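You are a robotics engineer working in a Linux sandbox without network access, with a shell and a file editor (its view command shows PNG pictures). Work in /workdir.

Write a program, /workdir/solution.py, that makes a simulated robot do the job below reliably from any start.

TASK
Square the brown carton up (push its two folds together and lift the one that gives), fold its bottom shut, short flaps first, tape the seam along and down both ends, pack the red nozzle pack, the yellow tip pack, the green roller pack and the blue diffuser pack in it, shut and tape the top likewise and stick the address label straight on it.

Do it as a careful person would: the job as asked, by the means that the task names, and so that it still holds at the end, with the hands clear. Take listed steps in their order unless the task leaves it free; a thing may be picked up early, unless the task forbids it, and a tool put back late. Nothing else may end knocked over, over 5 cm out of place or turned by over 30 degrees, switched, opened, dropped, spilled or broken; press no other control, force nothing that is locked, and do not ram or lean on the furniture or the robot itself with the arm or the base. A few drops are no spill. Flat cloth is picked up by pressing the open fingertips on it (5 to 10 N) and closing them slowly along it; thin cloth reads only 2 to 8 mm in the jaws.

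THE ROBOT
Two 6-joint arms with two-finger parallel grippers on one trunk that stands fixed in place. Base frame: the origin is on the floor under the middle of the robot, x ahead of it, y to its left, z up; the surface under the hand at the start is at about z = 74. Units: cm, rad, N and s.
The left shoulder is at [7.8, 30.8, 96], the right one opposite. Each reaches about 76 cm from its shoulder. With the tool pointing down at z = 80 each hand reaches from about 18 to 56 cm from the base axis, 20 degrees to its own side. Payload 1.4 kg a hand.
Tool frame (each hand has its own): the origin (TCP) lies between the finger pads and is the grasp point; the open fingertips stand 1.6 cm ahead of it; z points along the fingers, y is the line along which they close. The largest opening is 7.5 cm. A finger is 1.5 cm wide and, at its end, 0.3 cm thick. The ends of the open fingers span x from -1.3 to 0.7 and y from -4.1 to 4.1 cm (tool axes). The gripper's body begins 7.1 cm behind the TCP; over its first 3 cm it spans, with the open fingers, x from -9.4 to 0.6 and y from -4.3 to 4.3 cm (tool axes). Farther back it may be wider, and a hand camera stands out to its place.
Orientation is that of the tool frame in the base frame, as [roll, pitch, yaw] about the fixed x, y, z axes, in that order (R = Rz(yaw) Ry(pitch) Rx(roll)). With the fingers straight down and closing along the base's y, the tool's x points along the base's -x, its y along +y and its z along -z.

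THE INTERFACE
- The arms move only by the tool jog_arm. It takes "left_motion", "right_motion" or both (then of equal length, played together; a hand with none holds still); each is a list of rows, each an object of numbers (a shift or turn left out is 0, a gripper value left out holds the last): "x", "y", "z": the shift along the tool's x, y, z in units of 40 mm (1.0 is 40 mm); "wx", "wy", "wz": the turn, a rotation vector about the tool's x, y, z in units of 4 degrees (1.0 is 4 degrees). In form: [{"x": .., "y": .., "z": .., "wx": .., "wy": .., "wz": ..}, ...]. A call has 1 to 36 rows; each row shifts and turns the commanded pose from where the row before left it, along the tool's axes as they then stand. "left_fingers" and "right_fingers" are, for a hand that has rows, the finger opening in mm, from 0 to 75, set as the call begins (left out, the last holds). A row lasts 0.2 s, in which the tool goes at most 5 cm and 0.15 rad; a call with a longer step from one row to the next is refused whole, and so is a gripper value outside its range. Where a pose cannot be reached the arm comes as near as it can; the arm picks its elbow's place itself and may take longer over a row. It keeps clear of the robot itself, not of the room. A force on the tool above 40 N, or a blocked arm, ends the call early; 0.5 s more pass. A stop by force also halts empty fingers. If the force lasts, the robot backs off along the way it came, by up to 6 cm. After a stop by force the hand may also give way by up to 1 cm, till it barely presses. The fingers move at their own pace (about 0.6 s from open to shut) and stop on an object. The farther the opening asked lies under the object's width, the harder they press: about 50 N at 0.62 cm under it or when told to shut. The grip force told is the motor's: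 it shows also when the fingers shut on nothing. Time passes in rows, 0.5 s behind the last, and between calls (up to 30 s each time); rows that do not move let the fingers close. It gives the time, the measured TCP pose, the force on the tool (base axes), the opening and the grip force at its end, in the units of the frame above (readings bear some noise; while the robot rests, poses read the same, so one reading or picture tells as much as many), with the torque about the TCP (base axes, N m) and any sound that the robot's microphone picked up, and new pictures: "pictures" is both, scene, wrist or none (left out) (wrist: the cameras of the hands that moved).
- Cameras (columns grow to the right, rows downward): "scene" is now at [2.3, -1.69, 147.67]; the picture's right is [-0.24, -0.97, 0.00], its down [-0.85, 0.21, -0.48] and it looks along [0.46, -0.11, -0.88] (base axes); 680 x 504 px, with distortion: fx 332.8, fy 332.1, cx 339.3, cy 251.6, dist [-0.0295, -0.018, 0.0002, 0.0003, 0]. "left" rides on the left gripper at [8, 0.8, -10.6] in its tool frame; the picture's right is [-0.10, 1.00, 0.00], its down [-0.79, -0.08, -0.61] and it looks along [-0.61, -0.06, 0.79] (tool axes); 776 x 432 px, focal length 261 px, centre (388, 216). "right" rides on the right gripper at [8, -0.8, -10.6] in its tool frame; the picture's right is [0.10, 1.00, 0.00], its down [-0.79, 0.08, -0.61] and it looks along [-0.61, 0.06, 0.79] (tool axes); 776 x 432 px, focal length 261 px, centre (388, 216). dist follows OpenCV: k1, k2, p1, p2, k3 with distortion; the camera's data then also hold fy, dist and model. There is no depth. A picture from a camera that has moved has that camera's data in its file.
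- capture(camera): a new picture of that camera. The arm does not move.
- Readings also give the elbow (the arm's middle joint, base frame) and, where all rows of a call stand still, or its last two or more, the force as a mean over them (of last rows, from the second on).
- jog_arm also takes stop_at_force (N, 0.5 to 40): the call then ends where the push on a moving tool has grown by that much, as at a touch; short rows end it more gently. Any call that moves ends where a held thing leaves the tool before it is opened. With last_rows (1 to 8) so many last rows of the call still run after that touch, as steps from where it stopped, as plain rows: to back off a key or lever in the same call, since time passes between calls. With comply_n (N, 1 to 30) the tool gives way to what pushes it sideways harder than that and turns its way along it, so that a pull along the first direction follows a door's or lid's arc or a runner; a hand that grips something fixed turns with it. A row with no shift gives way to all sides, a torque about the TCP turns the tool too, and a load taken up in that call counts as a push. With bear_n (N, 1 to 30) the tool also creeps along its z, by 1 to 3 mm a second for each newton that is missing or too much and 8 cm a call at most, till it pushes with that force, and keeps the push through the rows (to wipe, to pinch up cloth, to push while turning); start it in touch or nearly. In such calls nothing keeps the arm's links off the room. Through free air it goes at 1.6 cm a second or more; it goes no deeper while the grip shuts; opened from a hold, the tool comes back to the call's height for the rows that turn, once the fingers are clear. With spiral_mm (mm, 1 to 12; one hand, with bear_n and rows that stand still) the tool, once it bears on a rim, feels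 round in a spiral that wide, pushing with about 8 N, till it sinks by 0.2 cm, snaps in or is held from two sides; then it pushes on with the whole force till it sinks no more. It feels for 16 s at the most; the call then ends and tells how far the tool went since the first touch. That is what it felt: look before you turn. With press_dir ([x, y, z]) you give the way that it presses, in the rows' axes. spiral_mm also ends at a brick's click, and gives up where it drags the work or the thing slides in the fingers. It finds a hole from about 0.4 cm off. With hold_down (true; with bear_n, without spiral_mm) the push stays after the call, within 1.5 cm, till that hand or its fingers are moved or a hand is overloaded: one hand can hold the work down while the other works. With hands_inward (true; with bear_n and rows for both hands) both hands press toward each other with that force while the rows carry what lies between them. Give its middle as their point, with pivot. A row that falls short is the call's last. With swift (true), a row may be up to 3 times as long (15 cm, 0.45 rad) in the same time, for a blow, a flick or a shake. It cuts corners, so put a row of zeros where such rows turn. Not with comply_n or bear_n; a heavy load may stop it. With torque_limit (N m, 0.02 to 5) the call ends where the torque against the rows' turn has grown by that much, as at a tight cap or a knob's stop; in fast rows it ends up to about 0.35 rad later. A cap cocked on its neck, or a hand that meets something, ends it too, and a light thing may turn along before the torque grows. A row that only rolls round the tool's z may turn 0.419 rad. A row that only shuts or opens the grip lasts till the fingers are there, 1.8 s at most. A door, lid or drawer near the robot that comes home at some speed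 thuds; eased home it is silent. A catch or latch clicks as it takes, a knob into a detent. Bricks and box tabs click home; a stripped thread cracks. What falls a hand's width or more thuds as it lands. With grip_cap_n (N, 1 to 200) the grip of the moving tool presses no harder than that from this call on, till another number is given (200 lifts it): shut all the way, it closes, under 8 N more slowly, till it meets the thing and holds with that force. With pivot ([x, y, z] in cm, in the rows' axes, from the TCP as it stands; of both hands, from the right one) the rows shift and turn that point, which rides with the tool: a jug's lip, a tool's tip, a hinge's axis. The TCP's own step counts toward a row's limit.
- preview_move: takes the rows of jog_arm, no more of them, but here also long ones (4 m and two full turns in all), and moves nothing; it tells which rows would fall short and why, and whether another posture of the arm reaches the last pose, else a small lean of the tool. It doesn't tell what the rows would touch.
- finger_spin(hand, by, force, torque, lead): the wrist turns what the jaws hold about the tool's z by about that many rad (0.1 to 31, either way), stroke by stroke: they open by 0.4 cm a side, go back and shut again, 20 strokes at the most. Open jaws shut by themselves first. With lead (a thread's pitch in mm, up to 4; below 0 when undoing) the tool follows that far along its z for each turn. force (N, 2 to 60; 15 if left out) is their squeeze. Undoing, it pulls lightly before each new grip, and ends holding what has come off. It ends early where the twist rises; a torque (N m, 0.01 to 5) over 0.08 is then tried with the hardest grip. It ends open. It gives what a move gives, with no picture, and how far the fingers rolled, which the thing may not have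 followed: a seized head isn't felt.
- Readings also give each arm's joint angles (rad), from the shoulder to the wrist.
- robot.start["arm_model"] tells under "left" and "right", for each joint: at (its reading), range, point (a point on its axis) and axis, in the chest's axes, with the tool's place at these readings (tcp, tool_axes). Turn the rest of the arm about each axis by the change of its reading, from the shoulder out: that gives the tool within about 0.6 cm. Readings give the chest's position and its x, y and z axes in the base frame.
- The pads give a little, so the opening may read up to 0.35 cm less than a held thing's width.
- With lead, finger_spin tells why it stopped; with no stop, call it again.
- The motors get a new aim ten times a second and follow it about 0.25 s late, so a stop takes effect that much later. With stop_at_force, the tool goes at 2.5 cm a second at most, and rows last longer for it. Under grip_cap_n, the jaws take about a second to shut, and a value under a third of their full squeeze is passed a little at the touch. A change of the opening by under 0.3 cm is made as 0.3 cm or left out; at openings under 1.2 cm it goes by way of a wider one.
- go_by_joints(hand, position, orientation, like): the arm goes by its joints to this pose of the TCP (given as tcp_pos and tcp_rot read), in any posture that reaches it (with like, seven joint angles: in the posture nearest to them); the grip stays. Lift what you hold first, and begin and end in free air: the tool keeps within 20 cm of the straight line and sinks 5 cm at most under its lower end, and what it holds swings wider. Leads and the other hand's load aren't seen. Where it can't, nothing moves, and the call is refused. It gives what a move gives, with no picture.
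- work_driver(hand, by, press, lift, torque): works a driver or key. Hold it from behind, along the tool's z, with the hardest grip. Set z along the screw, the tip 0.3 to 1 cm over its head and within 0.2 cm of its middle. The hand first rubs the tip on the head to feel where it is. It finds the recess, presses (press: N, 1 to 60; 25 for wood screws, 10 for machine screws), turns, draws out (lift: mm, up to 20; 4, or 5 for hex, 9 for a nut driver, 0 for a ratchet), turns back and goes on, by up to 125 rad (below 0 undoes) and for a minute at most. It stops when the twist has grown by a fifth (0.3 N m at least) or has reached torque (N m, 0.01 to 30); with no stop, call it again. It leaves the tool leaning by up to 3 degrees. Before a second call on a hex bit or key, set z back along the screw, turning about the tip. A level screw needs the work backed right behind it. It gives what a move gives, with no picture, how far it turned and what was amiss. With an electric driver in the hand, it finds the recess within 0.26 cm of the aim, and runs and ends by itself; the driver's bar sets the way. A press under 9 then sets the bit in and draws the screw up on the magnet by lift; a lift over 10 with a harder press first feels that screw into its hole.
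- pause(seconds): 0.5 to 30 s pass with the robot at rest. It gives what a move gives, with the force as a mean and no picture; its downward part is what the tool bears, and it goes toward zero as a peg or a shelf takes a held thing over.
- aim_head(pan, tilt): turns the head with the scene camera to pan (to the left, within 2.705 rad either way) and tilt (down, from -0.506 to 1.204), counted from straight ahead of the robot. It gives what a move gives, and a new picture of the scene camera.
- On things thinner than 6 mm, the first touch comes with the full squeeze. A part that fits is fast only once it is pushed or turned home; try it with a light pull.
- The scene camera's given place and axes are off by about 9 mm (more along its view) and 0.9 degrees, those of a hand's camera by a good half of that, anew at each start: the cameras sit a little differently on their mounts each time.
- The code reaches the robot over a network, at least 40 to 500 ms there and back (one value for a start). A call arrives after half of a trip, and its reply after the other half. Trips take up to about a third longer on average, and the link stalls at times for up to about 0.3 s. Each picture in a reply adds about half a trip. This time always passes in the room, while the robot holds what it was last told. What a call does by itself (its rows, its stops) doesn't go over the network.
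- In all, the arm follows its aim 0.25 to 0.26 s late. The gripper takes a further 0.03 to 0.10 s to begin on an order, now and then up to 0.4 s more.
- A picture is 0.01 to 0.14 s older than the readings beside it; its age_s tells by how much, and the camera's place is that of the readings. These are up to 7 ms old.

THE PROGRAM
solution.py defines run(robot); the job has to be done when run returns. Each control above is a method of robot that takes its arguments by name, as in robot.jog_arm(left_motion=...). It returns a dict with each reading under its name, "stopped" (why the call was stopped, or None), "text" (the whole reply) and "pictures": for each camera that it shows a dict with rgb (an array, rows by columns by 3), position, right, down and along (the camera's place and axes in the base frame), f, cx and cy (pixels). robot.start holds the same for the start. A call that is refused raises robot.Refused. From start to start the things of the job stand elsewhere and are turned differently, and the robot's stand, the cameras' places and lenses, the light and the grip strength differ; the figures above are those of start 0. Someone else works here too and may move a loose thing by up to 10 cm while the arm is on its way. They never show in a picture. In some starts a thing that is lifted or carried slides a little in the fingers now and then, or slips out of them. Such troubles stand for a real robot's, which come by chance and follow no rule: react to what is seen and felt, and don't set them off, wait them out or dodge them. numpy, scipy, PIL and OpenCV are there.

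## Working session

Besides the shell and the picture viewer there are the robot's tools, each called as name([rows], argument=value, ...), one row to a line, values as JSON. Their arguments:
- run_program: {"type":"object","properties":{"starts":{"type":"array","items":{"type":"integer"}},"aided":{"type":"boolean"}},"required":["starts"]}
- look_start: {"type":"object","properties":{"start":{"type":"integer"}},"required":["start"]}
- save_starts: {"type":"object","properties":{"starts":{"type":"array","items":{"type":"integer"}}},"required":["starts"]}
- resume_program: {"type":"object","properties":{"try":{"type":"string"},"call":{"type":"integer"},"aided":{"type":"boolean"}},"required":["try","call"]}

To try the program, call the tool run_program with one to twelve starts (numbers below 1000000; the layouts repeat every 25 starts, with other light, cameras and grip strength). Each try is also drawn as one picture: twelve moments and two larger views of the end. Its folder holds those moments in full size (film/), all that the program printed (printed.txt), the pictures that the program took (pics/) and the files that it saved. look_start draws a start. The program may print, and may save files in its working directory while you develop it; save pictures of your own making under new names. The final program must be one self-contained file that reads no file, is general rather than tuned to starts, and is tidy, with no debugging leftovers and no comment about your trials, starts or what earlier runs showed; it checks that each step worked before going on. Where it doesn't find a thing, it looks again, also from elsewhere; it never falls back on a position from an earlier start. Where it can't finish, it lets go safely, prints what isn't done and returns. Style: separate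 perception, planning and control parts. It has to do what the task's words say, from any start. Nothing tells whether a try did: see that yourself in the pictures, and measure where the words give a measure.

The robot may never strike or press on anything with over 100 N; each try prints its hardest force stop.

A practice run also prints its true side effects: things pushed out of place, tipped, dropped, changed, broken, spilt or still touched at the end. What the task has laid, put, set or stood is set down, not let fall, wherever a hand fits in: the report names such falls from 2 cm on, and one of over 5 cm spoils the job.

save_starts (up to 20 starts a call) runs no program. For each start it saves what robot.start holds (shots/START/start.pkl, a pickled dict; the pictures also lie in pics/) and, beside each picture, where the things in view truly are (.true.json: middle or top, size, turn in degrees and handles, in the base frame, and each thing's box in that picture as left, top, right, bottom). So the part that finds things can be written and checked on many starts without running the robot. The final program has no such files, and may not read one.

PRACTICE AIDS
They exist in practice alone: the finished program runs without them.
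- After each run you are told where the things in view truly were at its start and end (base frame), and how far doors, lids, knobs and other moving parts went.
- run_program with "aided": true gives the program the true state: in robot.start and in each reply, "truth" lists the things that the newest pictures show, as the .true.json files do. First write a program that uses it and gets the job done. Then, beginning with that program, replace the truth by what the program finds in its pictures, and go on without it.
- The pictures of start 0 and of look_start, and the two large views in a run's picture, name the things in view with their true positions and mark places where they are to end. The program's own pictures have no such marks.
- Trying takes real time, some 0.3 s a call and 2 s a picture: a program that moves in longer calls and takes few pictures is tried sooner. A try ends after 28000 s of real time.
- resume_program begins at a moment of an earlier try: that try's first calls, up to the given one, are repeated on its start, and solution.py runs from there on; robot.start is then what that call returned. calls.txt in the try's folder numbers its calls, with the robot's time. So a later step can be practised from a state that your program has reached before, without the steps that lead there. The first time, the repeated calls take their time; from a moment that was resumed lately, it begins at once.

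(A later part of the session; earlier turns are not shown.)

```bash
cd /workdir; cat src/e_job.py
```

```text
class Roller:
    """Leads the roller of the gun in the right hand round the box; places are in the box's frame."""

    def __init__(self, arms, box):
        self.arms, self.box = arms, box
        self.roller, self.drift = GUN_ROLLER.copy(), np.zeros(3)

    def gun(self):
        p, R = self.arms.pose("right")
        R = R @ GUN_GRASP.R.T
        return Pose(p + R @ (self.roller - GUN_ROLLER - GUN_GRASP.p), R)

    def place(self):
        return self.box.R.T @ (spot(self.gun(), *GUN_ROLLER) - self.box.p)

    def correct(self, offset):
        """Takes note that the roller truly lies that far from where it was thought to be."""
        self.roller = self.roller + self.gun().R.T @ self.box.R @ offset

    def go(self, along, height, lean, force=(0.0, 0.0), learn=(0.6, 0.0, 0.0)):
        goal = vec(0.0, along, height)
        self.arms.move({"right": taping_pose(self.box, goal + self.drift, lean, self.roller, force)}, step=0.7, turn=4.0)
        self.drift = np.clip(self.drift + vec(*learn) * (goal - self.place()), -3.0, 3.0)


class Job:
    """The steps of the job. Each starts from what is seen, checks its outcome and may be tried again."""

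    def __init__(self, robot):
        self.arms = Arms(robot)
        self.eyes = Eyes(robot, self.arms)
        self.bench = Bench()
        self.station = self.gun_home = self.gun_rest = self.held = None
        self.squeeze = LIGHT_SQUEEZE

    # --- Looking, and getting over trouble ---

    def park(self, *sides):
        self.arms.travel({side: PARKED[side] for side in sides or SIDES}, self.bench.blocks())

    def look_round(self):
        self.park()
        self.eyes.calibrate()
        bench, view = self.bench, self.eyes.scene()
        bench.table = find_table(view)
        bench.leaflet = [solid for solid in [find_leaflet(view, bench.table)] if solid]
        self.see_things()
        expect(len(bench.packs) == len(PACKS), "not all packs are found")
        found = self.eyes.find({"carton": lambda view: find_flat_carton(view, bench.table)})
        bench.carton = on_table(*expect(found, "the flat carton is not found")["carton"])
        self.gun_home = bench.gun

    def see_things(self):
        """Finds the gun, the label and the loose packs; what the carton hides keeps its place. The hands are parked."""
        bench = self.bench
        found = self.eyes.find({"gun": lambda view: find_gun(view, bench.table), "label": lambda view: find_label(view, bench.table)})
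        bench.gun = on_table(*found["gun"]) if "gun" in found else expect(bench.gun, "the tape gun is not found")
        bench.label = on_table(*found["label"]) if "label" in found else expect(bench.label, "the label is not found")
        taken = gun_blocks(bench.gun) + ([bench.solid()] if bench.form is not FLAT else [])
        bench.packs.update(self.eyes.find({name: functools.partial(find_pack, name=name, table=bench.table, taken=taken) for name in bench.loose}))

    def see_carton(self, form=None, near=None):
        """Finds the carton in a form. Returns the further values of that form."""
        bench = self.bench
        bench.form, bench.carton = form or bench.form, near or bench.carton
        found = self.eyes.find({"carton": lambda view: find_carton(view, bench.table, bench.form, bench.carton)})
        values = expect(found, "the carton is not seen as it should be")["carton"]
        bench.carton = on_table(*values[:3])
        return values[3:]

    def approach(self, goals, fingers=None):
        """Brings the hands up to the carton, and makes sure that it has stayed where it was."""
        before = self.bench.carton
        self.arms.travel(goals, self.bench.blocks(), keep=2.0)
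        self.arms.settle(goals, fingers)
        self.see_carton()
        expect(alike(before, self.bench.carton, 1.5, 6.0), "the carton has moved")
        self.bench.carton = before

    def free_hands(self, tries=3):
        """Takes the pressure off, sets down what is held and parks the hands."""
        arms = self.arms
        try:
            if self.gun_rest and arms.opening("right") < 1.5 or self.held and arms.opening(self.held[0]) < 2.0:
                self.gun_rest = self.held = None
                arms.load = {side: np.zeros((0, 4)) for side in SIDES}
            arms.move({"left": arms.pose("left"), "right": carrying(arms.pose("right")) if self.gun_rest else arms.pose("right")})
            for side in SIDES:
                if not len(arms.load[side]) and 0.6 < arms.opening(side) < 6.5:
                    arms.grip(side, arms.opening(side) + 1.0)
            if self.gun_rest:
                self.park("left")
                self.put_gun()
            if self.held:
                self.put_pack(self.held[-1])
            self.park()
        except Trouble:
            if tries == 1:
                raise
            self.free_hands(tries - 1)

    def attempt(self, step, *arguments, tries=4):
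        """Runs a step; after trouble the hands come away and everything is looked at afresh for another try."""
        for left in range(tries, 0, -1):
            try:
                return step(*arguments)
            except Trouble:
                if left == 1:
                    raise
            self.free_hands()
            self.see_things()
            self.see_carton()

    # --- Loose things on the table ---

    def drag(self, frames, presses, force):
        """Drags a flat thing along its frames and a little beyond, for what the fingertips lag; they are over it."""
        arms = self.arms
        frames = frames + [between(frames[0], frames[-1], 1 + 1.0 / max(norm(frames[-1].p - frames[0].p), 4.0))]

        def hands(frame, before, offsets):
            poses = {}
            for side, press in presses.items():
                way = spot(frame, *press.point) - spot(before, *press.point)
                poses[side] = press_pose(side, shifted(frame, offsets[side]), press, 0.0, force * (0.35 * way / (norm(way) + 0.1) - UP))
            return poses

        arms.move(hands(frames[0], frames[0], dict.fromkeys(presses, np.zeros(3))))
        felt = {side: arms.point(side, finger_edge(-press.camera)) - spot(frames[0], *press.point) for side, press in presses.items()}
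        arms.move(together([hands(frame, before, felt) for before, frame in zip(frames, frames[1:])]), step=1.3)
        arms.move({side: [arms.pose(side), shifted(arms.pose(side), UP * 4.0)] for side in presses}, step=1.5)

    def see_pack_below(self, side, name):
        pack = self.bench.packs[name]
        fit = find_pack_below(self.eyes.hand(side), name, pack)
        seen = on_table(*fit.values)
        expect(fit.misfit < 0.3 and alike(seen, pack, 2.5, 20.0), f"the {name} pack has moved")
        return seen

    def take_pack(self, side, name, pick):
        arms, bench = self.arms, self.bench
        pack = bench.packs[name]
        over = pick_pose(pack, pick, HOVER)
        arms.travel({other(side): PARKED[other(side)], side: over}, bench.blocks())
        arms.settle({side: over}, {side: FULL_OPENING})
        seen = self.see_pack_below(side, name)
        arms.move({side: [arms.lagging(side, pick_pose(seen, pick, height)) for height in (HOVER - 0.5, 0.0)]}, step=1.2)
        if arms.pose(side).p[2] > TABLE + GRIP_HEIGHT + 0.5:
            arms.move({side: shifted(arms.aim[side], UP * (TABLE + GRIP_HEIGHT - arms.pose(side).p[2]))})
        if arms.pose(side).p[2] < TABLE + GRIP_HEIGHT + 1.0:
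            arms.grip(side, 0.0, 20.0)
        if not 2.2 < arms.opening(side) < 6.6:
            arms.let_go(side, FULL_OPENING)
            arms.move({side: shifted(arms.aim[side], UP * (HOVER + 1.0))}, step=1.5)
            raise Trouble(f"the {name} pack is not in the jaws")
        pick, (length, width, _) = pick._replace(skew=0), pack.size
        hand, body = pick_pose(pack, pick), [spot(pack, end * (length - width) / 2, 0, width / 2) for end in (-1, 1)]
        arms.load[side] = np.array([np.r_[hand.R.T @ (point - hand.p), width / 2] for point in body])
        self.held = side, name, pick, bench.packs.pop(name)
        arms.move({side: shifted(arms.aim[side], UP * HOVER)}, step=1.5)

    def put_pack(self, place):
        arms, bench = self.arms, self.bench
        side, name, pick, _ = self.held
        arms.travel({side: pick_pose(place, pick, HOVER)}, bench.blocks(), keep=1.5)
        arms.move({side: [arms.lagging(side, pick_pose(place, pick, height)) for height in (1.0, -0.5)]})
        bench.packs[name], self.held = place, None
        arms.let_go(side, min(arms.opening(side) + 2.2, FULL_OPENING))
        arms.move({side: shifted(arms.aim[side], UP * (HOVER + 0.5))}, step=1.8)

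    def clear_away(self, needed):
        """Moves the packs out of the room that is needed, to where the left hand can take them later."""
        bench = self.bench
        standing = [box_block(self.station, BOTTOM_UP)]

        def in_the_way(name):
            pack, earlier = bench.packs[name], list(PACKS)[:list(PACKS).index(name)]
            return (gap_between(pack_block(pack), needed) < -2.0
                    or not plan_pick(name, pack, bench.blocks(name, "carton", *earlier) + standing))

        def moves(names):
            """Ways to set a pack aside, the roomiest first; last, the right hand brings one within the left hand's reach."""
            for (side, margin), name in itertools.product((("left", 2.8), ("right", 2.8), ("left", 1.3)), names):
                yield side, name, plan_set_aside(side, name, bench.packs[name], bench.blocks(name, "carton"), needed, bench.table, standing, margin)
            for name in names:
                if not plan_pick(name, bench.packs[name], bench.blocks(name, "carton")):
                    yield "right", name, plan_set_aside("right", name, bench.packs[name], bench.blocks(name, "carton"), [bench.solid()], bench.table, [], 2.8)

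        for _ in range(14):
            names = sorted(filter(in_the_way, bench.packs), key=lambda name: norm(bench.packs[name].p - SHOULDER["left"]))
            if not names:
                return
            move = next((move for move in moves(names) if move[2]), None)
            if move:
                side, name, (pick, place) = move
                self.take_pack(side, name, pick)
                self.put_pack(place)
                continue
            pulls = ((name, plan_pull(bench.packs[name], bench.blocks(name, *nudged), bench.table))
                     for nudged in ((), ("carton",)) for name in names[::-1])
            name, (frames, presses) = expect(next((pull for pull in pulls if pull[1]), None), "a pack can be neither taken nor pulled")
            self.pull_pack(name, frames, presses)
        raise Trouble("the packs do not get out of the way")

    def pull_pack(self, name, frames, presses):
        (side, press), = presses.items()
        over = press_pose(side, frames[0], press, 3.0)
        self.arms.travel({other(side): PARKED[other(side)], side: over}, self.bench.blocks(), keep=2.0)
        self.arms.settle({side: over})
        with contextlib.suppress(Trouble):
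            offset = self.see_pack_below(side, name).p - frames[0].p
            frames = [shifted(frame, offset) for frame in frames]
        self.drag(frames, presses, 4.0)
        self.bench.packs[name] = Pack(*frames[-1], self.bench.packs[name].size)
        self.park()
        self.see_things()
        self.see_carton()

    # --- Squaring the carton up ---

    def square_up(self):
        bench = self.bench
        self.station = self.station or expect(plan_station(bench.fixtures(), bench.table), "there is no room to work in")
        for turn in range(8):
            if bench.form is not FLAT and self.see_tube() > 81.0 - turn:
                return
            if bench.form is not FLAT:
                self.bend_again()
            elif self.make_room(0.06 * 1.45 ** turn):
                self.open_out()
        raise Trouble("the carton does not become square")

    def make_room(self, bother):
        """Clears the packs away; then drags the flat carton towards a better place, or tells that it lies well enough."""
        bench = self.bench
        place = plan_squaring_place(bench.carton, self.station, bench.blocks("carton", *PACKS), bench.table, bother)
        stays = expect(place, "there is no room to square the carton") is bench.carton
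        self.clear_away(room_needed(self.station) + [flat_block(frame) for frame in sweep(bench.carton, place)]
                        + [block_on(place, (14.0, 21.0, 10.0), x=-2.0, y=FOLD_BRACED + 9.5)])
        if not stays:
            frames, presses = expect(plan_drag(bench.carton, place, bench.blocks("carton"), bench.table), "the carton cannot be dragged")
            self.approach({side: press_pose(side, frames[0], press, 3.5) for side, press in presses.items()})
            self.drag(frames, presses, 7.0)
            self.see_carton(near=frames[-1])
        return stays

    def see_tube(self):
        """Finds the carton anywhere between flat and square. Returns the angle of its short walls."""
        lean, = self.see_carton()
        self.bench.form = tube_form(lean) if lean > 15.0 else FLAT
        return lean

    def open_out(self):
        """Pushes the two folds of the flat carton together and lifts the one that gives."""
        arms, carton = self.arms, self.bench.carton
        along = carton.R @ LEFT

        def hands(gap, left_height, right_height):
            return {"left": bracing_pose(carton, spot(carton, -0.5, FOLD_BRACED + gap[0], left_height)),
                    "right": fork_pose(carton, spot(carton, -0.5, FOLD_GIVING - gap[1], right_height))}

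        def tips():
            return arms.point("left", BRACING_TIP), arms.point("right", FORK_TIP)

        self.approach(hands((2.3, 3.0), 2.5, 2.5), {"right": FORK_OPENING})
        arms.move(hands((2.3, 3.0), -1.3, -1.3), step=0.5)
        left_floor, right_floor = (tip[2] - TABLE for tip in tips())
        arms.move(together([hands((2.3, 3.0), left_floor + 0.4, right_floor + 0.3), hands((-0.2, -0.7), left_floor + 0.2, right_floor + 0.1)]), step=0.7)
        braced, giving = (vec(*tip[:2], TABLE + floor) for tip, floor in zip(tips(), (left_floor, right_floor)))
        for steps in (((4, 0.0), (7, 1.5), (10, 3.0)), ((13, 4.0), (15, 5.5), (15, 7.0)), ((19, 7.0),)):
            arms.move(together([{"left": bracing_pose(carton, braced, 0, -along * 0.7 * force - UP * 7.0),
                                 "right": fork_pose(carton, giving + UP * lift, along * force - UP * (force * lift / 37 if lift else 2.0))}
                                for force, lift in steps]), step=0.6, turn=2.0)
            closer = (braced - giving - tips()[0] + tips()[1]) @ along
            if closer > 1.6:
                break
        self.bench.form = tube_form(40.0)
        expect(closer > 1.6 and tips()[1][2] > giving[2] + 2.5, "the fold does not give")
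        self.bend_over(carton, braced, giving, 40)

    def bend_again(self):
        arms, carton, (lean,) = self.arms, self.bench.carton, self.bench.form.more
< truncated lines 285-424 >
...folded) if flap in LONG_FLAPS else None)
        expect(folded, f"the {flap.name} flap is not folded")

    def fold(self, top):
        self.attempt(self.fold_short_flaps, top)
        for flap in LONG_FLAPS:
            self.attempt(self.fold_braced, flap, top)

    # --- The tape ---

    def see_gun(self):
        found = self.eyes.find({"gun": lambda view: find_gun(view, self.bench.table)})
        self.bench.gun = on_table(*expect(found, "the tape gun is not found")["gun"])

    def reach_for_gun(self, over, opening):
        """Brings the open right hand over the gun, and makes sure that the gun has stayed where it was."""
        bench = self.bench
        self.arms.travel({"left": PARKED["left"], "right": over}, bench.blocks())
        self.arms.settle({"right": over}, {"right": opening})
        view = self.eyes.scene()
        fit = fit_outline(view, view.evidence("gun"), gun_shape, [(*bench.gun.p[:2], yaw_of(bench.gun.R))], (0.5, 0.5, 3.0))
        expect(fit.misfit < 0.25 and alike(on_table(*fit.values), bench.gun, 2.0, 15.0), "the tape gun has moved")

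    def tow_gun(self, frames, tow):
        arms = self.arms
        self.reach_for_gun(towing_pose(frames[0], tow, HOVER), 6.0)
        arms.move({"right": arms.lagging("right", towing_pose(frames[0], tow))}, step=1.2)
        arms.grip("right", 0.0)
        held = abs(arms.opening("right") - 2.6) < 0.8
        if held:
            arms.move({"right": [towing_pose(frame, tow) for frame in frames]}, step=1.0)
            arms.settle({"right": towing_pose(frames[-1], tow)}, tolerance=0.5)
            self.bench.gun = frames[-1]
        arms.move({"right": arms.pose("right")})
        arms.grip("right", 5.0)
        arms.move({"right": shifted(arms.aim["right"], UP * HOVER)}, step=1.6)
        expect(held, "the gun's handle is not in the jaws")
        self.park()
        self.see_gun()

    def take_gun(self):
        arms, bench = self.arms, self.bench
        for _ in range(3):
            if gun_fitness(bench.gun, bench.blocks("gun")) < 0.02:
                self.tow_gun(*expect(plan_tow_ready(bench.gun, bench.blocks("gun"), bench.table), "the tape gun is out of reach"))
        self.reach_for_gun(gun_grasp_pose(bench.gun, 7.0), 6.0)
        arms.move({"right": arms.lagging("right", gun_grasp_pose(bench.gun))}, step=1.4)
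        arms.grip("right", 0.0)
        if abs(arms.opening("right") - 2.6) > 0.6:
            arms.grip("right", 6.0)
            arms.move({"right": gun_grasp_pose(bench.gun, 7.0)}, step=1.5)
            raise Trouble("the gun's handle is not in the jaws")
        self.gun_rest, bench.gun, arms.load["right"] = bench.gun, None, GUN_IN_HAND
        arms.move({"right": carrying(gun_grasp_pose(self.gun_rest, 8.0))}, step=1.3)

    def put_gun(self):
        arms = self.arms
        high, low, down = (carrying(gun_grasp_pose(self.gun_rest, height)) for height in (8.0, 2.5, 0.0))
        arms.travel({"right": high}, self.bench.blocks())
        arms.move({"right": low}, step=1.5)
        arms.move({"right": [down, gun_grasp_pose(self.gun_rest, -0.3)]}, step=0.5)
        self.bench.gun, self.gun_rest = self.gun_rest, None
        arms.let_go("right", 6.0)
        arms.move({"right": shifted(arms.aim["right"], UP * 7.0)}, step=2.0)

    def lift_left_hand(self):
        self.arms.move({"left": [self.arms.pose("left"), shifted(self.arms.pose("left"), vec(0, 2.0, 4.5))]}, step=1.3)

    def see_shut_box(self, top):
        """The box with its flaps down, as a view and a frame; the frame stays as it was if the box is not clearly seen."""
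        view, bench = self.eyes.scene(), self.bench
        fit = find_carton(view, bench.table, shut_form(top), bench.carton)
        if trusted(fit) and alike(on_table(*fit.values), bench.carton, 5.0, 15.0):
            bench.carton = on_table(*fit.values)
        return view, bench.carton

    def tape(self, top):
        arms, bench = self.arms, self.bench
        self.shift_box(expect(plan_taping_place(self.station, top, bench.fixtures(), bench.table), "there is no room to tape in"))
        self.take_gun()
        self.see_carton()
        roller = Roller(arms, bench.carton)
        along, height, lean = LINING_UP
        arms.travel({"right": taping_pose(roller.box, (0, along, top + height), lean, force=(0, 0))}, bench.blocks())
        roller.go(along, top + height, lean, learn=(0.7, 0.7, 0.7))
        fit = find_roller(self.eyes.scene(), roller.gun())
        expect(fit.seen > 0.5 and norm(fit.values[:2]) < 4.0, "the gun does not sit right in the hand")
        roller.correct(roller.box.R.T @ vec(*fit.values[:2], 0))
        self.hold_flaps(top)
        roller.box = self.see_shut_box(top)[1]
        self.tape_first_end(roller, top)
        self.tape_seam(roller, top)
        unbroken = self.tape_second_end(roller, top)
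        self.lift_left_hand()
        self.park("left")
        self.put_gun()
        self.park()
        seam, end = taped_share(*self.see_shut_box(top), top)
        expect(unbroken and seam > 0.8 and end >= 2.0, "the tape does not cover the seam and the ends")
        bench.form = shut_form(top)

    def hold_flaps(self, top):
        """Presses both long flaps down with the open left hand."""
        arms, box, hinge = self.arms, self.bench.carton, top + FLAPS[-1].rise
        self.approach({"left": straddle_pose(box, hinge + 9.0)}, {"left": FULL_OPENING})
        arms.move({"left": arms.lagging("left", straddle_pose(box, hinge + 4.5))})
        for height, force in ((3.0, 6.0), (1.5, 14.0), (0.3, 20.0)):
            arms.move({"left": straddle_pose(box, hinge + height, force)}, step=0.8)
        expect(arms.point("left")[2] < TABLE + hinge + 1.8, "the long flaps do not go down")
        arms.grip("left", 4.0)

    def tape_first_end(self, roller, top):
        """Sets the tape on the far end and rolls it up over the edge; where it is not heard to unwind, the roller is set anew."""
        low = top - 5.5
        for aside in (0.0, 1.2, -2.4):
            roller.correct(AHEAD * aside)
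            for _ in range(2):
                roller.go(-WALL - 2.0, low, -10, learn=(0.7, 0.6, 0.6))
            self.arms.heard = ""
            for _ in range(2):
                roller.go(-WALL, low, -10, (5.0, 0.0))
                roller.correct(LEFT * (-WALL - roller.place()[1]))
            for height in (top - 3.0, top - 0.7):
                roller.go(-WALL, height, -10, (4.0, 0.0))
            if "rip" in self.arms.heard:
                break
            roller.go(-WALL - 2.0, height, -10)
        expect("rip" in self.arms.heard, "the tape does not stick to the far end")
        self.arms.heard = ""
        for height in np.arange(top, top + 3.0, 0.4):
            roller.go(-WALL, height, -10, (3.5, 0.0))
            if roller.place()[1] > -WALL + 0.9:
                break
        roller.drift[1:] = 0.0

    def tape_seam(self, roller, top):
        arms, bench = self.arms, self.bench
        blocks = bench.blocks("carton") + [box_block(roller.box, top)]

        def roll(*steps):
            """Rolls on, and then looks how far the roller is off the seam."""
            for along, lean in steps:
                roller.go(along, top + ROLLER_RADIUS, lean, (0.0, -6.0))
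                roller.correct(UP * 0.7 * (top + ROLLER_RADIUS - roller.place()[2]))
            fit = find_roller_end(self.eyes.scene(), roller.box, roller.place())
            if fit.seen > 0.3 and fit.misfit < 0.12:
                roller.correct(AHEAD * 0.8 * fit.values[0])

        roll((-10.0, -10), (-8.0, -7))
        roll((-6.0, -4), (-4.0, 0))
        self.lift_left_hand()
        arms.travel({"left": Pose(vec(42.0, 38.0, 98.0), pointing(55, -70))}, bench.blocks())
        roll((-2.0, 7))
        roll((0.0, 15), (1.8, 24))
        roll((4.0, 35), (6.0, 44), (7.5, 52))
        pose = expect(plan_hold_down(roller.box, top, bench.fixtures()), "the box cannot be held down")
        arms.travel({"left": shifted(pose, UP * 3.0)}, blocks, keep=2.0)
        for force in (7.5, 15.0):
            arms.move({"left": bearing("left", pose, (spot(pose, *TIP), -UP * force))})
        roll((9.3, 52), (10.7, 52))

    def tape_second_end(self, roller, top):
        """Rolls the tape down the near end and tips the gun till its blade cuts. Returns whether the strip was whole till then."""
        for along in np.arange(11.8, 16.0, 0.5):
            roller.go(along, top + ROLLER_RADIUS, 52, (0.0, -5.0))
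            if roller.place()[2] < top + 0.3:
                break
        roller.go(max(roller.place()[1], WALL), top - 2.6, 52, (-1.0, 0.0), learn=(0.6, 0.0, 0.6))
        roller.go(WALL, top - 3.0, 52, (-5.0, 0.0))
        roller.correct(LEFT * (WALL - roller.place()[1]))
        for height in (top - 4.8, top - 6.5):
            roller.go(WALL, height, 52, (-5.0, 0.0))
        unbroken, self.arms.heard = "snap" not in self.arms.heard, ""
        for lean in (42, 34, 27, 20, 14):
            roller.go(WALL, top - 6.5, lean, (-4.0, 0.0))
            if "snap" in self.arms.heard:
                break
        roller.go(WALL + 3.5, top - 5.5, lean)
        return unbroken

    def return_gun(self):
        bench = self.bench
        for _ in range(3):
            if alike(bench.gun, self.gun_home, 2.0, 12.0):
                return
            frames, tow = expect(plan_tow_home(bench.gun, self.gun_home, bench.blocks("gun"), bench.table), "the gun cannot be put back")
            if alike(bench.gun, frames[-1], 1.2, 5.0):
                break
            self.tow_gun(frames, tow)
        expect(alike(bench.gun, self.gun_home, 4.5, 27.0), "the gun is not back in its place")

    # --- Packing and labelling ---

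    def pack(self, name):
        """Puts a pack in its slot and looks into the box for it; there it also looks for one that has slipped and is not on the table."""
        arms, bench = self.arms, self.bench
        self.shift_box(self.station, 2.5, 8.0)
        if name in bench.packs:
            self.take_pack("left", name, expect(plan_pick(name, bench.packs[name], bench.blocks(name)), f"the {name} pack cannot be taken"))
        way = packing_way(bench.carton, SLOTS[name])
        arms.travel({"left": way[0]}, bench.blocks(), keep=1.5)
        if self.held:
            arms.settle({"left": way[0]})
            self.lower_pack(way)
        expect(shows_inside(self.eyes.hand("left"), name, bench.carton), f"the {name} pack is not seen in the box")
        bench.loose.remove(name)

    def lower_pack(self, way):
        arms = self.arms
        try:
            arms.move({"left": way[1:-1]}, step=1.3, turn=4.0)
            arms.move({"left": arms.lagging("left", shifted(way[-1], -UP * 0.4))}, step=0.8)
            expect(arms.pose("left").p[2] < way[-1].p[2] + 4.0, "the pack does not go down into the box")
            self.held = None
            arms.let_go("left", arms.opening("left") + 0.9)
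        finally:
            arms.move({"left": [pose for pose in way[-2:0:-1] if pose.p[2] > arms.pose("left").p[2]] + way[:1]}, step=1.7, turn=5.0)

    def stick_label(self):
        arms, bench = self.arms, self.bench
        for _ in range(3):
            place, pinch = expect(plan_label(bench.label, bench.carton, bench.fixtures(), bench.table), "the label cannot be reached")
            if place is bench.carton:
                break
            self.shift_box(place)
        label, box = bench.label, bench.carton
        arms.travel({"right": PARKED["right"], "left": label_pose(label, pinch, -2.5)}, bench.blocks(), keep=2.0)
        arms.settle({"left": label_pose(label, pinch, -2.5)}, {"left": 3.0})
        fit = find_label(self.eyes.scene(), bench.table)
        expect(not trusted(fit) or alike(on_table(*fit.values), label, 1.5, 10.0), "the label has moved")
        arms.move({"left": arms.lagging("left", label_pose(label, pinch, LABEL_OVERLAP))}, step=0.8)
        arms.settle({"left": label_pose(label, pinch, LABEL_OVERLAP)})
        arms.grip("left", 0.0)
        arms.move({"left": [label_pose(label, pinch, LABEL_OVERLAP - back, up) for back, up in ((1.6, 1.0), (4.6, 2.5), (7.0, 4.0), (7.8, 7.0))]}, step=0.8)
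        arms.travel({"left": laying_pose(box, pinch, 0.0, 7.0)}, bench.blocks("carton") + [box_block(box, UPRIGHT + 4.0)], keep=2.0, shut=False)
        for back, height in ((-0.6, 5.0), (-0.3, 3.0), (0.0, 1.2)):
            arms.move({"left": arms.lagging("left", laying_pose(box, pinch, back, height))}, step=0.8)
        dab = plan_dab(box, bench.fixtures())
        arms.travel({"right": dab(0, -3.0, 3.0)}, bench.blocks(), keep=2.0)
        arms.move({"right": dab(0, -3.0, 0.0, 6.0)}, step=0.8)
        arms.move({"left": laying_pose(box, pinch, 0.0, 1.4)}, fingers={"left": 1.5}, wait=3)
        arms.move({"left": [laying_pose(box, pinch, 2.4, 1.6), laying_pose(box, pinch, 7.0, 3.0)]}, step=0.8)
        self.park("left")
        for across, along in ((0, 0.5), (-2.2, 4.0), (2.2, 4.0), (2.2, -4.0), (-2.2, -4.0)):
            arms.move({"right": [shifted(arms.pose("right"), UP * 1.5), dab(across, along, 1.5), dab(across, along, 0.0, 5.0)]}, step=1.0)
        arms.move({"right": shifted(arms.pose("right"), UP * 4.0)}, step=1.5)
        self.park()
        self.see_carton()
        fit = find_stuck_label(self.eyes.scene(), bench.carton)
        expect(trusted(fit) and abs(wrap(fit.values[2] - yaw_of(bench.carton.R), 90)) < 8.0, "the label is not seen straight on the box")

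    def steps(self):
        """The job's steps in their order: what each is called, and what it does."""
        attempt = self.attempt
        return [("finding the things", self.look_round),
                ("squaring the carton up", lambda: attempt(self.square_up, tries=6)),
                ("standing it bottom up", lambda: attempt(self.stand_bottom_up)),
                ("folding its bottom shut", lambda: self.fold(BOTTOM_UP)),
                ("taping its bottom", lambda: attempt(self.tape, BOTTOM_UP)),
                ("laying it over", lambda: attempt(self.lay_over)),
                ("standing it upright", lambda: attempt(self.stand_upright)),
                *[(f"packing the {name} pack", functools.partial(attempt, self.pack, name)) for name in PACKS],
                ("folding its top shut", lambda: self.fold(UPRIGHT)),
                ("taping its top", lambda: attempt(self.tape, UPRIGHT)),
                ("putting the tape gun back", lambda: attempt(self.return_gun)),
                ("sticking the label on", lambda: attempt(self.stick_label, tries=2))]


def run(robot):
    job = Job(robot)
    steps = job.steps()
    for number, (_, step) in enumerate(steps):
        try:
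            step()
        except Exception as trouble:
            print(f"Stopped because {trouble}. Not done: {', '.join(name for name, _ in steps[number:])}.")
                job.free_hands()
            return
    print("The carton is packed, taped and labelled.")
```

```bash
cd /workdir; sed -n 283,426p src/e_job.py
```

```text
    def bend_again(self):
        arms, carton, (lean,) = self.arms, self.bench.carton, self.bench.form.more
        braced, giving = spot(carton, -0.5, FOLD_BRACED + 0.3, 0.3), spot(carton, -0.5, FOLD_GIVING - 0.3, 0.0)
        self.approach({"left": bracing_pose(carton, braced + carton.R @ vec(0, 2.5, 1.5), lean),
                       "right": fork_pose(carton, giving + carton.R @ (fold_arc(lean) - LEFT * 3.5))}, {"right": FORK_OPENING})
        arms.move({"left": bracing_pose(carton, braced, lean), "right": fork_pose(carton, giving + carton.R @ fold_arc(lean))})
        self.bend_over(carton, braced, giving, int(lean))

    def bend_over(self, carton, braced, giving, start):
        """Leads the fold that gives well past square and holds it there, so that the card springs back to square."""
        def hands(angle, radius=SHORT_WALL, effort=1.0):
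            point = giving + carton.R @ fold_arc(angle, radius)
            push = unit(braced - point) * np.interp(angle, (40, 60, 100, 120), (7, 3.5, 2, 0.5)) - UP * np.interp(angle, (100, 120), (0, 2))
            brace = (carton.R @ -LEFT * np.interp(angle, (40, 60), (5, 2)) - UP * 6.0) * (angle < 118)
            return {"left": bracing_pose(carton, braced + UP * 0.4 * (angle >= 118), angle, brace), "right": fork_pose(carton, point, push * effort)}

        self.arms.move(together([hands(angle) for angle in [*range(start, 114, 10), 117, 122, 128, OVERBEND]]), step=1.2, turn=3.0)
        self.bench.form = tube_form(88.0)
        self.arms.pause(20.0)
        back = [hands(angle, radius, 0.0)["right"] for angle, radius in ((120, 15), (105, 15), (95, 15.3), (85, 15.5), (75, 16), (65, 18.5))]
        self.arms.move({"right": back}, step=1.4)

    # --- Moving the box between the fingertips ---

    def squeeze_along(self, frames, holds, easing=()):
        """Leads the box through frames between two fingertips; through the last frames the squeeze eases by factors."""
        arms = self.arms

        def hands(frame, gap, effort=0.0):
            return {side: squeeze_pose(side, frame, holds[side], gap, self.squeeze * effort) for side in SIDES}

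        self.approach(hands(frames[0], STAND_OFF), {side: hold.opening for side, hold in holds.items() if hold.opening})
        arms.move(together([hands(frames[0], 0.0), hands(frames[0], 0.0, 1.0)]), step=1.1)
        left, right = (arms.point(side, squeezing_tip(side, holds[side])) for side in SIDES)
        gap = float(np.clip((left - right) @ frames[0].R @ LEFT / 2 - HALF_LENGTH, -1.0, 1.0))
        efforts = [1.0] * (len(frames) - len(easing)) + list(easing)
        arms.move(together([hands(frame, gap, effort) for frame, effort in zip(frames, efforts)]), step=1.1, turn=3.3)
        arms.move(together([hands(frames[-1], gap), hands(frames[-1], STAND_OFF)]), step=1.2)

    def shift_box(self, goal, distance=2.0, angle=6.0):
        bench = self.bench
        for _ in range(4):
            if alike(bench.carton, goal, distance, angle):
                return
            beyond = Pose(goal.p, between(bench.carton, goal, 1.06).R)
            place, frames, holds = expect(plan_shift(bench.carton, beyond, bench.form, bench.blocks("carton")), "the box cannot be shifted")
            self.squeeze_along(frames, holds)
            self.see_carton(near=place)
        expect(alike(bench.carton, goal, 2 * distance, 2 * angle), "the box does not come to its place")

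    def roll_box(self, grip, ahead, form, face, behind=0.0):
        """Rolls the box forward to the station, held at grip (x, z); its middle ends that far behind the fingertips."""
        bench = self.bench

        def plan():
            start = Pose(vec(*bench.solid().centre[:2], TABLE + grip[1]) + bench.carton.R @ AHEAD * grip[0], bench.carton.R)
            return plan_roll(start, self.station, ahead, bench.form, bench.solid(), bench.blocks("carton"))

        way = plan() if alike(bench.carton, self.station, 14.0, 25.0) else None
        if not way:
            self.shift_box(self.station)
            way = expect(plan(), "the box cannot be rolled")
        before = bench.form, bench.carton
        try:
            self.squeeze_along(*way, easing=(0.7, 0.45, 0.2))
        except Trouble:
            self.free_hands()
        try:
            self.see_carton(form, shifted(self.station, -AHEAD * behind))
            expect(top_face(self.eyes.scene(), bench.solid()) == face, "the box has not rolled")
        except Trouble:
            bench.form, bench.carton = before
            raise

    def stand_bottom_up(self):
        self.square_up()
        self.roll_box((-2.0, HALF_WIDTH + 1.0), HALF_TUBE + 2.0, standing_form(BOTTOM_UP), "open")

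    def lay_over(self):
        self.squeeze = FIRM_SQUEEZE
        self.roll_box((0.0, 11.5), HALF_WIDTH, LYING, "plain", 11.5 - BOTTOM_UP / 2)

    def stand_upright(self):
        self.roll_box((11.5 - BOTTOM_UP / 2, HALF_WIDTH), BOTTOM_UP - 11.5, standing_form(UPRIGHT), "open")

    # --- The flaps ---

    def pinch_short_flaps(self, top):
        """Folds both short flaps at once, far past level so that they stay down. Returns those that do not give."""
        self.shift_box(self.station, 3.0, 10.0)
        arms, box = self.arms, self.bench.carton
        self.approach(pincer_poses(box, top, -30))
        for angles in ((0, 20, 40, 60, 80, 100), (120,), (OVERFOLD,)):
            arms.move(together([pincer_poses(box, top, angle, 3.5 * min(angle / 50, 1)) for angle in angles]), step=1.2)
            goals = pincer_poses(box, top, angles[-1])
            stuck = [flap for flap in SHORT_FLAPS if arms.point(flap.side)[2] > spot(goals[flap.side], *TIP)[2] + 1.2]
            if stuck:
                arms.move({flap.side: [arms.pose(flap.side), shifted(arms.pose(flap.side), box.R @ flap.out * 3.0 + UP * 7.0)] for flap in SHORT_FLAPS}, step=1.3)
                self.see_carton()
                return stuck
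        arms.settle(goals)
        arms.pause(15.0)
        arms.move(together([pincer_poses(box, top, angle) for angle in (120, 100, 80, 60, 30, -10)]), step=1.6, turn=5.0)
        self.see_carton(standing_form(top, len(SHORT_FLAPS)))
        return []

    def fold_short_flaps(self, top):
        for _ in range(3):
            stuck = self.pinch_short_flaps(top)
            if not stuck:
                return
            self.fold_braced(stuck[0], top)
        raise Trouble("the short flaps do not stay down")

    def fold_braced(self, flap, top):
        """Leads a fingertip along a flap's arc, a little ahead of the angle that it feels, while the other hand braces the box."""
        self.shift_box(self.station, 3.0, 10.0)
        arms, box, side = self.arms, self.bench.carton, flap.side

        def beyond(hand):
            """How far a fingertip lies outside its wall, as the box was seen."""
            return (arms.point(hand) - box.p) @ box.R @ flap.out * (1 if hand == side else -1) - flap.half - 0.8

        self.approach(braced_poses(box, flap, top, 0, back=(2.5, 2.5)))
        arms.move(braced_poses(box, flap, top, 0, 1.0), step=0.8)
        touched, braced = np.clip([beyond(side), beyond(other(side))], -1.5, 1.5)
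        angle, effort, given = 0.0, 1.0, 0.0
        for _ in range(10):
            goal = min(angle + 20.0, 90.0)
            arms.move(braced_poses(box, flap, top, goal, effort, (touched - given, braced)), step=0.8)
            given = beyond(other(side)) - braced if goal < 75.0 else given
            felt = 6.0 + math.degrees(math.atan2(touched - given - beyond(side), arms.point(side)[2] - TABLE - top - flap.rise))
            effort = min(effort + 0.2 * (felt < goal - 10.0), 1.8)
            angle = max(felt, angle + 4.0)
            if goal == 90.0:
                break
        arms.move(braced_poses(box, flap, top, goal, 1.5, (touched - given, braced)), step=0.8)
        folded = arms.point(side)[2] < TABLE + top + 2.0 and touched - given - beyond(side) > 3.5
        arms.pause(6.0 if folded else 0.5)
        away = [braced_poses(box, flap, top, angle, 0.0, (touched - given + back, 2.5 + given)) for angle, back in ((72, 0), (52, 0), (32, 0), (20, 2.5))]
        arms.move(together(away), step=1.6, turn=5.0)
        self.see_carton(standing_form(top, FLAPS.index(flap) + folded) if flap in LONG_FLAPS else None)
        expect(folded, f"the {flap.name} flap is not folded")
```

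```bash
cd /workdir; cat src/c_poses.py | sed -n 1,300p
```

```text
# --- The flat carton ---

# A fingertip that presses on something flat: where (in that thing's frame) and how the hand leans.
Press = namedtuple("Press", "point lean swing camera")
LEANS = tuple(itertools.product((25, 35, 45, 55, 62, 68), (0, -30, 30), (-1, 1)))


def press_pose(side, frame, press, height=0.0, force=None):
    point = spot(frame, *press.point) + UP * height
    pose = placing(point, leaning(azimuth_from(side, point) + press.swing, press.lean, press.camera), finger_edge(-press.camera))
    return pose if force is None else bearing(side, pose, (point, force))


def plan_press(side, frames, points, blocks, table, touched=()):
    """How a fingertip can press on one of the points of a flat thing all along its frames."""
    def rate(press):
        if not all(within(table, spot(frame, *press.point), 2.5) for frame in frames):
            return -1.0
        poses = [press_pose(side, frame, press) for frame in frames] + [press_pose(side, frames[0], press, 3.0)]
        return fitness(side, poses, hand_balls(side, 0.0), blocks, touched)

    return best_of([Press(point, *lean) for point in points for lean in LEANS], rate,
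                   lambda press: 0.001 * (abs(press.lean - 35) + abs(press.swing)) + 0.01 * (press.camera != INWARD[side])
                   + 0.01 * points.index(press.point))


def plan_pull(pack, blocks, table):
    """Frames and a press by which a fingertip, hooked over a pack's far edge, draws it nearer; None if there are none."""
    for side in sorted(SIDES, key=lambda side: norm(pack.p - SHOULDER[side])):
        for swing in (0, 25, -25):
            away = rot_z(azimuth_from(side, pack.p) + swing) @ AHEAD
            frames = sweep(pack, shifted(pack, -3.5 * away), 3)
            edge = 0.5 / np.abs(pack.R.T @ away / pack.size).max()
            if min(gap_between(block_on(frame, pack.size), blocks) for frame in frames[1:]) > 0.5:
                press = plan_press(side, frames, [tuple(pack.R.T @ away * (edge + 1.3) + UP * (pack.size[2] - 0.4))], blocks, table)
                if press:
                    return frames, {side: press}
    return None


def sweep(start, goal, count=5):
    return [between(start, goal, t) for t in np.linspace(0, 1, count)]


def plan_drag(start, goal, blocks, table):
    """Frames and two presses that drag the flat carton to a goal, or as far towards it as one go allows; None if none do."""
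    points = {"left": [(x, y, 1.1) for y in (5, 8, 0) for x in (0, -4, 4, 9, -9)],
              "right": [(x, y, 1.3) for y in (-19, -15, -23) for x in (0, -4, 4, 9, -9)]}
    for part in (1.0, 0.6, 0.35):
        frames = sweep(start, between(start, goal, part))
        presses = {side: plan_press(side, frames, points[side], blocks, table) for side in SIDES}
        if all(presses.values()) and all(ball_clearance(*[arm_balls(side, press_pose(side, frame, presses[side]), hand_balls(side, 0.0))
                                                          for side in SIDES]) > 2.0 for frame in frames):
            return frames, presses
    return None


FORK_OPENING, OVERBEND = 0.5, 133.0
BRACING_TIP, FORK_TIP = finger_edge(1), finger_edge(-1, FORK_OPENING)


def bracing_pose(carton, point, angle=0.0, force=np.zeros(3)):
    """The left fingertip at the fold that stays down; it leans and then backs away as the short walls pass an angle."""
    point = point + carton.R @ LEFT * max(0.0, 9.2 * math.tan(math.radians(max(angle - 90, 0))) - 5.0)
    pose = placing(point, leaning(yaw_of(carton.R) - 65, np.interp(angle, (30, 105), (28, 58)), -1), BRACING_TIP)
    return bearing("left", pose, (point, force))


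def fork_pose(carton, point, force=np.zeros(3)):
    """The right fingertips, a little apart, at the fold that gives."""
    return bearing("right", placing(point, leaning(yaw_of(carton.R) + 65, 40, 1), FORK_TIP), (point, force))


def fold_arc(angle, radius=SHORT_WALL):
    """How far the fold that gives has come, in the carton's frame, when the short walls stand at an angle."""
    return vec(0.0, SHORT_WALL - radius * cos(angle), radius * sin(angle) - 0.5)


def plan_squaring_place(carton, station, blocks, table, bother):
    """Where the flat carton is best squared: where it lies, unless a place by the station is worth the bother."""
    def rate(frame):
        braced, giving = spot(frame, 0, FOLD_BRACED, 0), spot(frame, 0, FOLD_GIVING, 0)
        along = frame.R @ LEFT
        if not within(table, [braced + 3 * along, giving - 3 * along, frame.p], 6.0):
            return -1.0
        swept = min(gap_between(flat_block(f), blocks) for f in sweep(carton, frame)[1:]) - min(gap_between(flat_block(carton), blocks), 1.5)
        left = [bracing_pose(frame, braced + 0.5 * UP, angle) for angle in (0, 105, OVERBEND)]
        right = [fork_pose(frame, giving - 3.5 * along)] + [fork_pose(frame, giving + frame.R @ fold_arc(angle)) for angle in (60, OVERBEND)]
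        return min(0.05 + swept / 10, fitness("left", left, hand_balls("left", 0.0), blocks), fitness("right", right, hand_balls("right", FORK_OPENING), blocks))

    def cost(frame):
        offset = frame.p - station.p + 7.0 * LEFT
        return 0.008 * norm(offset * vec(1, 0.7, 0)) + 0.003 * abs(yaw_of(frame.R) + 3) + bother * (frame is not carton)

    places = [on_table(station.p[0] + x, station.p[1] + y, yaw) for x in range(-6, 5, 2) for y in range(-11, 6, 2) for yaw in (-15, -3, 9)]
    return best_of([carton] + places, rate, cost)


# --- Squeezing the box between two fingertips; a frame then stands for the point between them ---

# How a hand meets an end of the box. Spread fingers touch it in two places, which keeps the open tube from shearing.
Hold = namedtuple("Hold", "pitch lean opening")
LEVEL_HOLDS = tuple(Hold(pitch, lean, 0.0) for pitch in range(-30, 100, 10) for lean in (24, 30, 40, 50, 60))
ROLLING_HOLDS = tuple(Hold(pitch, lean, 0.0) for pitch in range(50, 95, 5) for lean in (35, 45, 55))
LIGHT_SQUEEZE, FIRM_SQUEEZE, STAND_OFF = 5.5, 8.0, 2.8


def holds_for(form, otherwise):
    if form.axis is None:
        return otherwise
    return [Hold(form.axis + turn, lean, FULL_OPENING) for turn in range(-40, 30, 5) for lean in (64, 68, 72)]


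def squeezing_tip(side, hold):
    return TIP + 0.6 * AHEAD if hold.opening else finger_edge(INWARD[side])


def squeeze_pose(side, frame, hold, gap=0.0, force=0.0):
    forward, inward = rot_y(-hold.pitch), INWARD[side] * LEFT
    R = tool_axes(forward @ -UP * cos(hold.lean) + inward * sin(hold.lean), inward if hold.opening else forward @ -AHEAD)
    point = frame.p - frame.R @ inward * (HALF_LENGTH + gap)
    pose = placing(point, frame.R @ R, squeezing_tip(side, hold))
    return bearing(side, pose, (point, frame.R @ inward * force + 0.5 * UP)) if force else pose


def plan_holds(frames, holds, carton, blocks, least=0.0):
    """For both hands, a hold that lasts through the frames; None if there is none."""
    def rate(side, hold):
        hand = hand_balls(side, hold.opening)
        poses = [squeeze_pose(side, frame, hold) for frame in frames[1::2]] + [squeeze_pose(side, frames[k], hold, STAND_OFF) for k in (0, -1)]
        commands = [squeeze_pose(side, frame, hold, 0.0, FIRM_SQUEEZE) for frame in frames[::2]]
        return min(reach_margin(side, *commands), 0.03 + fitness(side, [squeeze_pose(side, frames[0], hold)], hand, [], [carton]),
                   fitness(side, poses, hand, [*blocks, *ROBOT_BLOCKS])) - least

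    def cost(hold):
        return 0.01 * abs(hold.lean - 72) + 0.07 * abs(sin(2 * hold.pitch)) if hold.opening else 0.0006 * abs(hold.lean - 43)

    chosen = {side: best_of(holds, functools.partial(rate, side), cost) for side in SIDES}
    return chosen if all(chosen.values()) else None


def plan_shift(box, goal, form, blocks):
    """Where the box can be slid and turned to, the goal or part of the way, with the frames and holds for it; or None."""
    for part, (aside, least) in itertools.product((1.0, 0.6, 0.35), ((0.0, 0.04), (-4.5, 0.04), (0.0, 0.0), (-4.5, 0.0))):
        place = between(box, goal, part)
        frames = [Pose(spot(frame, aside, 0, form.firm), frame.R) for frame in sweep(box, place)]
        holds = plan_holds(frames, holds_for(form, LEVEL_HOLDS), form.solid(box), blocks, least)
        if holds:
            return place, frames, holds
    return None


def plan_roll(start, end, ahead, form, carton, blocks):
    """Frames and holds that roll the box forward onto the face that lies ahead of the grip; None if none do."""
    high = start.p[2] - TABLE

    def edge(angle):
        return rot_y(angle) @ vec(ahead, 0, -high)

    def landed(angle):
        return Pose(spot(end, -high, 0, 0) - end.R @ edge(angle), end.R)

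    for turn in (90, 85, 80, 75, 70):
        frames = [start]
        for t in np.linspace(0, 1, 7):
            p, R = between(start, landed(turn), t)
            frames.append(Pose(vec(*p[:2], TABLE + 1.5 - edge(turn * t)[2]), R @ rot_y(turn * t)))
        frames += [Pose(landed(angle).p - UP * sink, end.R @ rot_y(turn)) for angle, sink in ((turn, 0), (45 + turn / 2, 0.3), (90, 0.3))]
        holds = plan_holds(frames, holds_for(form, ROLLING_HOLDS), carton, blocks, 0.03)
        if holds:
            return frames, holds
    return None


# --- The flaps ---

OVERFOLD = 143.0


def flap_tip(flap, top, angle, radius, back=0.0):
    """Where a fingertip lies on a flap that stands at an angle, in the box's frame."""
    return flap.out * (flap.half - radius * sin(angle) + 0.8 * cos(angle) + back) + UP * (top + flap.rise + radius * cos(angle) + 0.4 * sin(angle))


def contact_pose(side, box, point, axes, force):
    """The command under which a fingertip at a point exerts a force; all is given in the box's frame."""
    return bearing(side, placing(spot(box, *point), box.R @ axes), (spot(box, *point), box.R @ force))


def short_flap_axes(side, angle):
    return pointing(np.interp(angle, (60, 130), (40, 24)), INWARD[side] * 90)


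def pincer_poses(box, top, angle, force=0.0):
    """Both hands, each on its short flap."""
    return {flap.side: contact_pose(flap.side, box, flap_tip(flap, top, angle, 6.0), short_flap_axes(flap.side, angle),
                                    -force * (flap.out * cos(angle) + UP * sin(angle))) for flap in SHORT_FLAPS}


def braced_poses(box, flap, top, angle, effort=0.0, back=(0.0, 0.0)):
    """One hand on a flap and the other against the opposite wall; each may stand back from there."""
    side, m = flap.side, INWARD[flap.side]
    if flap in SHORT_FLAPS:
        aside, folding, bracing = np.zeros(3), short_flap_axes(side, angle), short_flap_axes(other(side), 0)
    else:
        aside, folding, bracing = LEFT * 0.5 * m, pointing(45, m * 55), pointing(55, -35) if side == "right" else pointing(50, 75)
    way = np.interp(angle, (0, 15, 75, 90), (10, 15, 70, 90))
    force = effort * np.interp(angle, (0, 15, 30, 45), (2.5, 4.8, 6.0, 6.6))
    tip = flap_tip(flap, top, angle, np.interp(angle, (45, 90), (5.6, 5.0)), back[0]) + aside
    wall = -flap.out * (flap.half + 0.8 + back[1]) + UP * (top + flap.rise - 1.8) - aside
    return {side: contact_pose(side, box, tip, folding, -force * (flap.out * cos(way) + UP * sin(way))),
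            other(side): contact_pose(other(side), box, wall, bracing, force * flap.out * cos(way))}


def straddle_pose(box, height, force=0.0):
    """The open left hand with one fingertip on each long flap."""
    point = spot(box, 0, 3.0, height)
    return bearing("left", placing(point, box.R @ pointing(40, -90)), (point, -UP * force))


# --- The packs ---

# Where a pack goes in the box: the hand's place across and along, its lean and pitch, and how far off its middle the pack is held.
Slot = namedtuple("Slot", "across along lean pitch overhang")
SLOTS = {"red": Slot(-2.7, -1.8, -7, 12, 2.4), "yellow": Slot(3.6, -6.0, 12, 34, -1.2),
         "green": Slot(-2.9, -6.2, -7, 34, -0.6), "blue": Slot(4.0, -1.8, 12, 12, 2.0)}
GRIP_HEIGHT, BOX_FLOOR, HOVER = 2.4, 0.7, 5.0

# How a pack is taken: the hand's azimuth as seen from the pack, its pitch, how far off its middle the pack is held, and
# by how much the jaws turn the pack as they shut.
Pick = namedtuple("Pick", "azimuth pitch overhang skew", defaults=[0])


def pick_pose(pack, pick, height=0.0):
    way = pack.R @ rot_z(pick.azimuth + pick.skew)
    return Pose(pack.p + way @ vec(pick.overhang, 0, GRIP_HEIGHT + height), way @ pointing(pick.pitch))


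def picks_of(pack, overhang, skews=(0,)):
    length, width, _ = pack.size
    overhang = float(np.clip(overhang, 1.5 - length / 2, length / 2 - 1.5))
    return [Pick(azimuth, pitch, overhang, skew) for azimuth in range(0, 360, 90 if length < 5.5 else 180)
            for pitch in (6, 12, 20, 27, 34, 40, 45) for skew in skews if (width + 2 * sin(abs(skew))) / cos(skew) < 6.5]


def pick_fitness(side, pack, pick, blocks):
    return fitness(side, [pick_pose(pack, pick), pick_pose(pack, pick, HOVER)], hand_balls(side, FULL_OPENING), blocks)


def plan_pick(name, pack, blocks, least=0.0):
    """How the left hand takes a pack so that it will lie level in its slot, or None."""
    slot = SLOTS[name]
    picks = [pick for pick in picks_of(pack, slot.overhang) if abs(pick.pitch - slot.pitch) <= 22]
    return best_of(picks, lambda pick: pick_fitness("left", pack, pick, blocks) - least, lambda pick: 0.006 * abs(pick.pitch - slot.pitch))


def plan_set_aside(side, name, pack, blocks, needed, table, standing, margin):
    """A pick and a free place for a pack, outside the needed room, from which the left hand can pack it later; or None."""
    def rate(option):
        pick, place = option
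        solid, straight = pack_block(place), pick._replace(skew=0)
        if not within(table, corners(solid), margin) or reach_margin(side, pick_pose(place, straight)) < 0.02:
            return -1.0
        room = min(gap_between(solid, needed) + 2.8 - margin, gap_between(solid, blocks) - margin)
        if room < 0 or not plan_pick(name, place, [*blocks, *standing], 0.04):
            return -1.0
        return min(0.08 + room / 25, usable[pick], pick_fitness(side, place, straight, blocks))

    usable = {pick: pick_fitness(side, pack, pick, blocks) - 0.02 for pick in picks_of(pack, 0.0, (0, 14, -14, 27, -27, 38, -38))}
    picks = sorted((pick for pick in usable if usable[pick] > 0), key=lambda pick: 0.002 * abs(pick.pitch - 25) + 0.005 * abs(pick.skew) - usable[pick])
    options = [(pick, Pack(*on_table(x, y, azimuth - pick.azimuth), pack.size)) for pick in picks[:3] for azimuth in (-90, -45, 0, 45)
               for x in np.arange(26.0, 66.0, 2.5) for y in np.arange(-10.0, 45.0, 2.5)]
    return best_of(options, rate, lambda option: 0.0012 * norm(option[1].p - vec(42, 38, TABLE)) + 0.003 * abs(option[0].skew))


def packing_way(box, slot):
    """The left hand's poses from above the open box down to a slot."""
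    def at(across, along, height, lean, pitch):
        return Pose(spot(box, across, along, height), box.R @ rot_y(-lean) @ pointing(pitch, -90))
    low = BOX_FLOOR + GRIP_HEIGHT
    return [at(0, -5.6, 22.0, 6, 38), at(0, -6.1, 11.5, 3, 36), at(slot.across, slot.along - 0.2, low + 3.5, slot.lean, slot.pitch),
            at(slot.across, slot.along, low, slot.lean, slot.pitch)]


def plan_station(blocks, table):
    """Where the box stands while it is folded and packed."""
    def rate(box):
        poses = {"left": [pose for slot in SLOTS.values() for pose in packing_way(box, slot)], "right": []}
        for top in (BOTTOM_UP, UPRIGHT):
            steps = [braced_poses(box, flap, top, *step) for flap in FLAPS for step in ((0, 0, (2.5, 2.5)), (45, 1), (90, 1))]
            for side in SIDES:
                poses[side] += [step[side] for step in steps + [pincer_poses(box, top, OVERFOLD, 3.5)]]
        return min(0.06 + edge_distance(table, corners(box_block(box, 0))) / 25, 0.04 + gap_between(block_on(box, (26, 24, 1)), blocks) / 25,
                   *(0.04 + fitness(side, poses[side], hand_balls(side, 0.0), blocks) for side in SIDES))

    places = [on_table(x, y, 0) for x in range(34, 52) for y in range(-9, 6)]
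    return best_of(places, rate, lambda box: 0.004 * norm(box.p - vec(42.5, -3.5, TABLE)))
```

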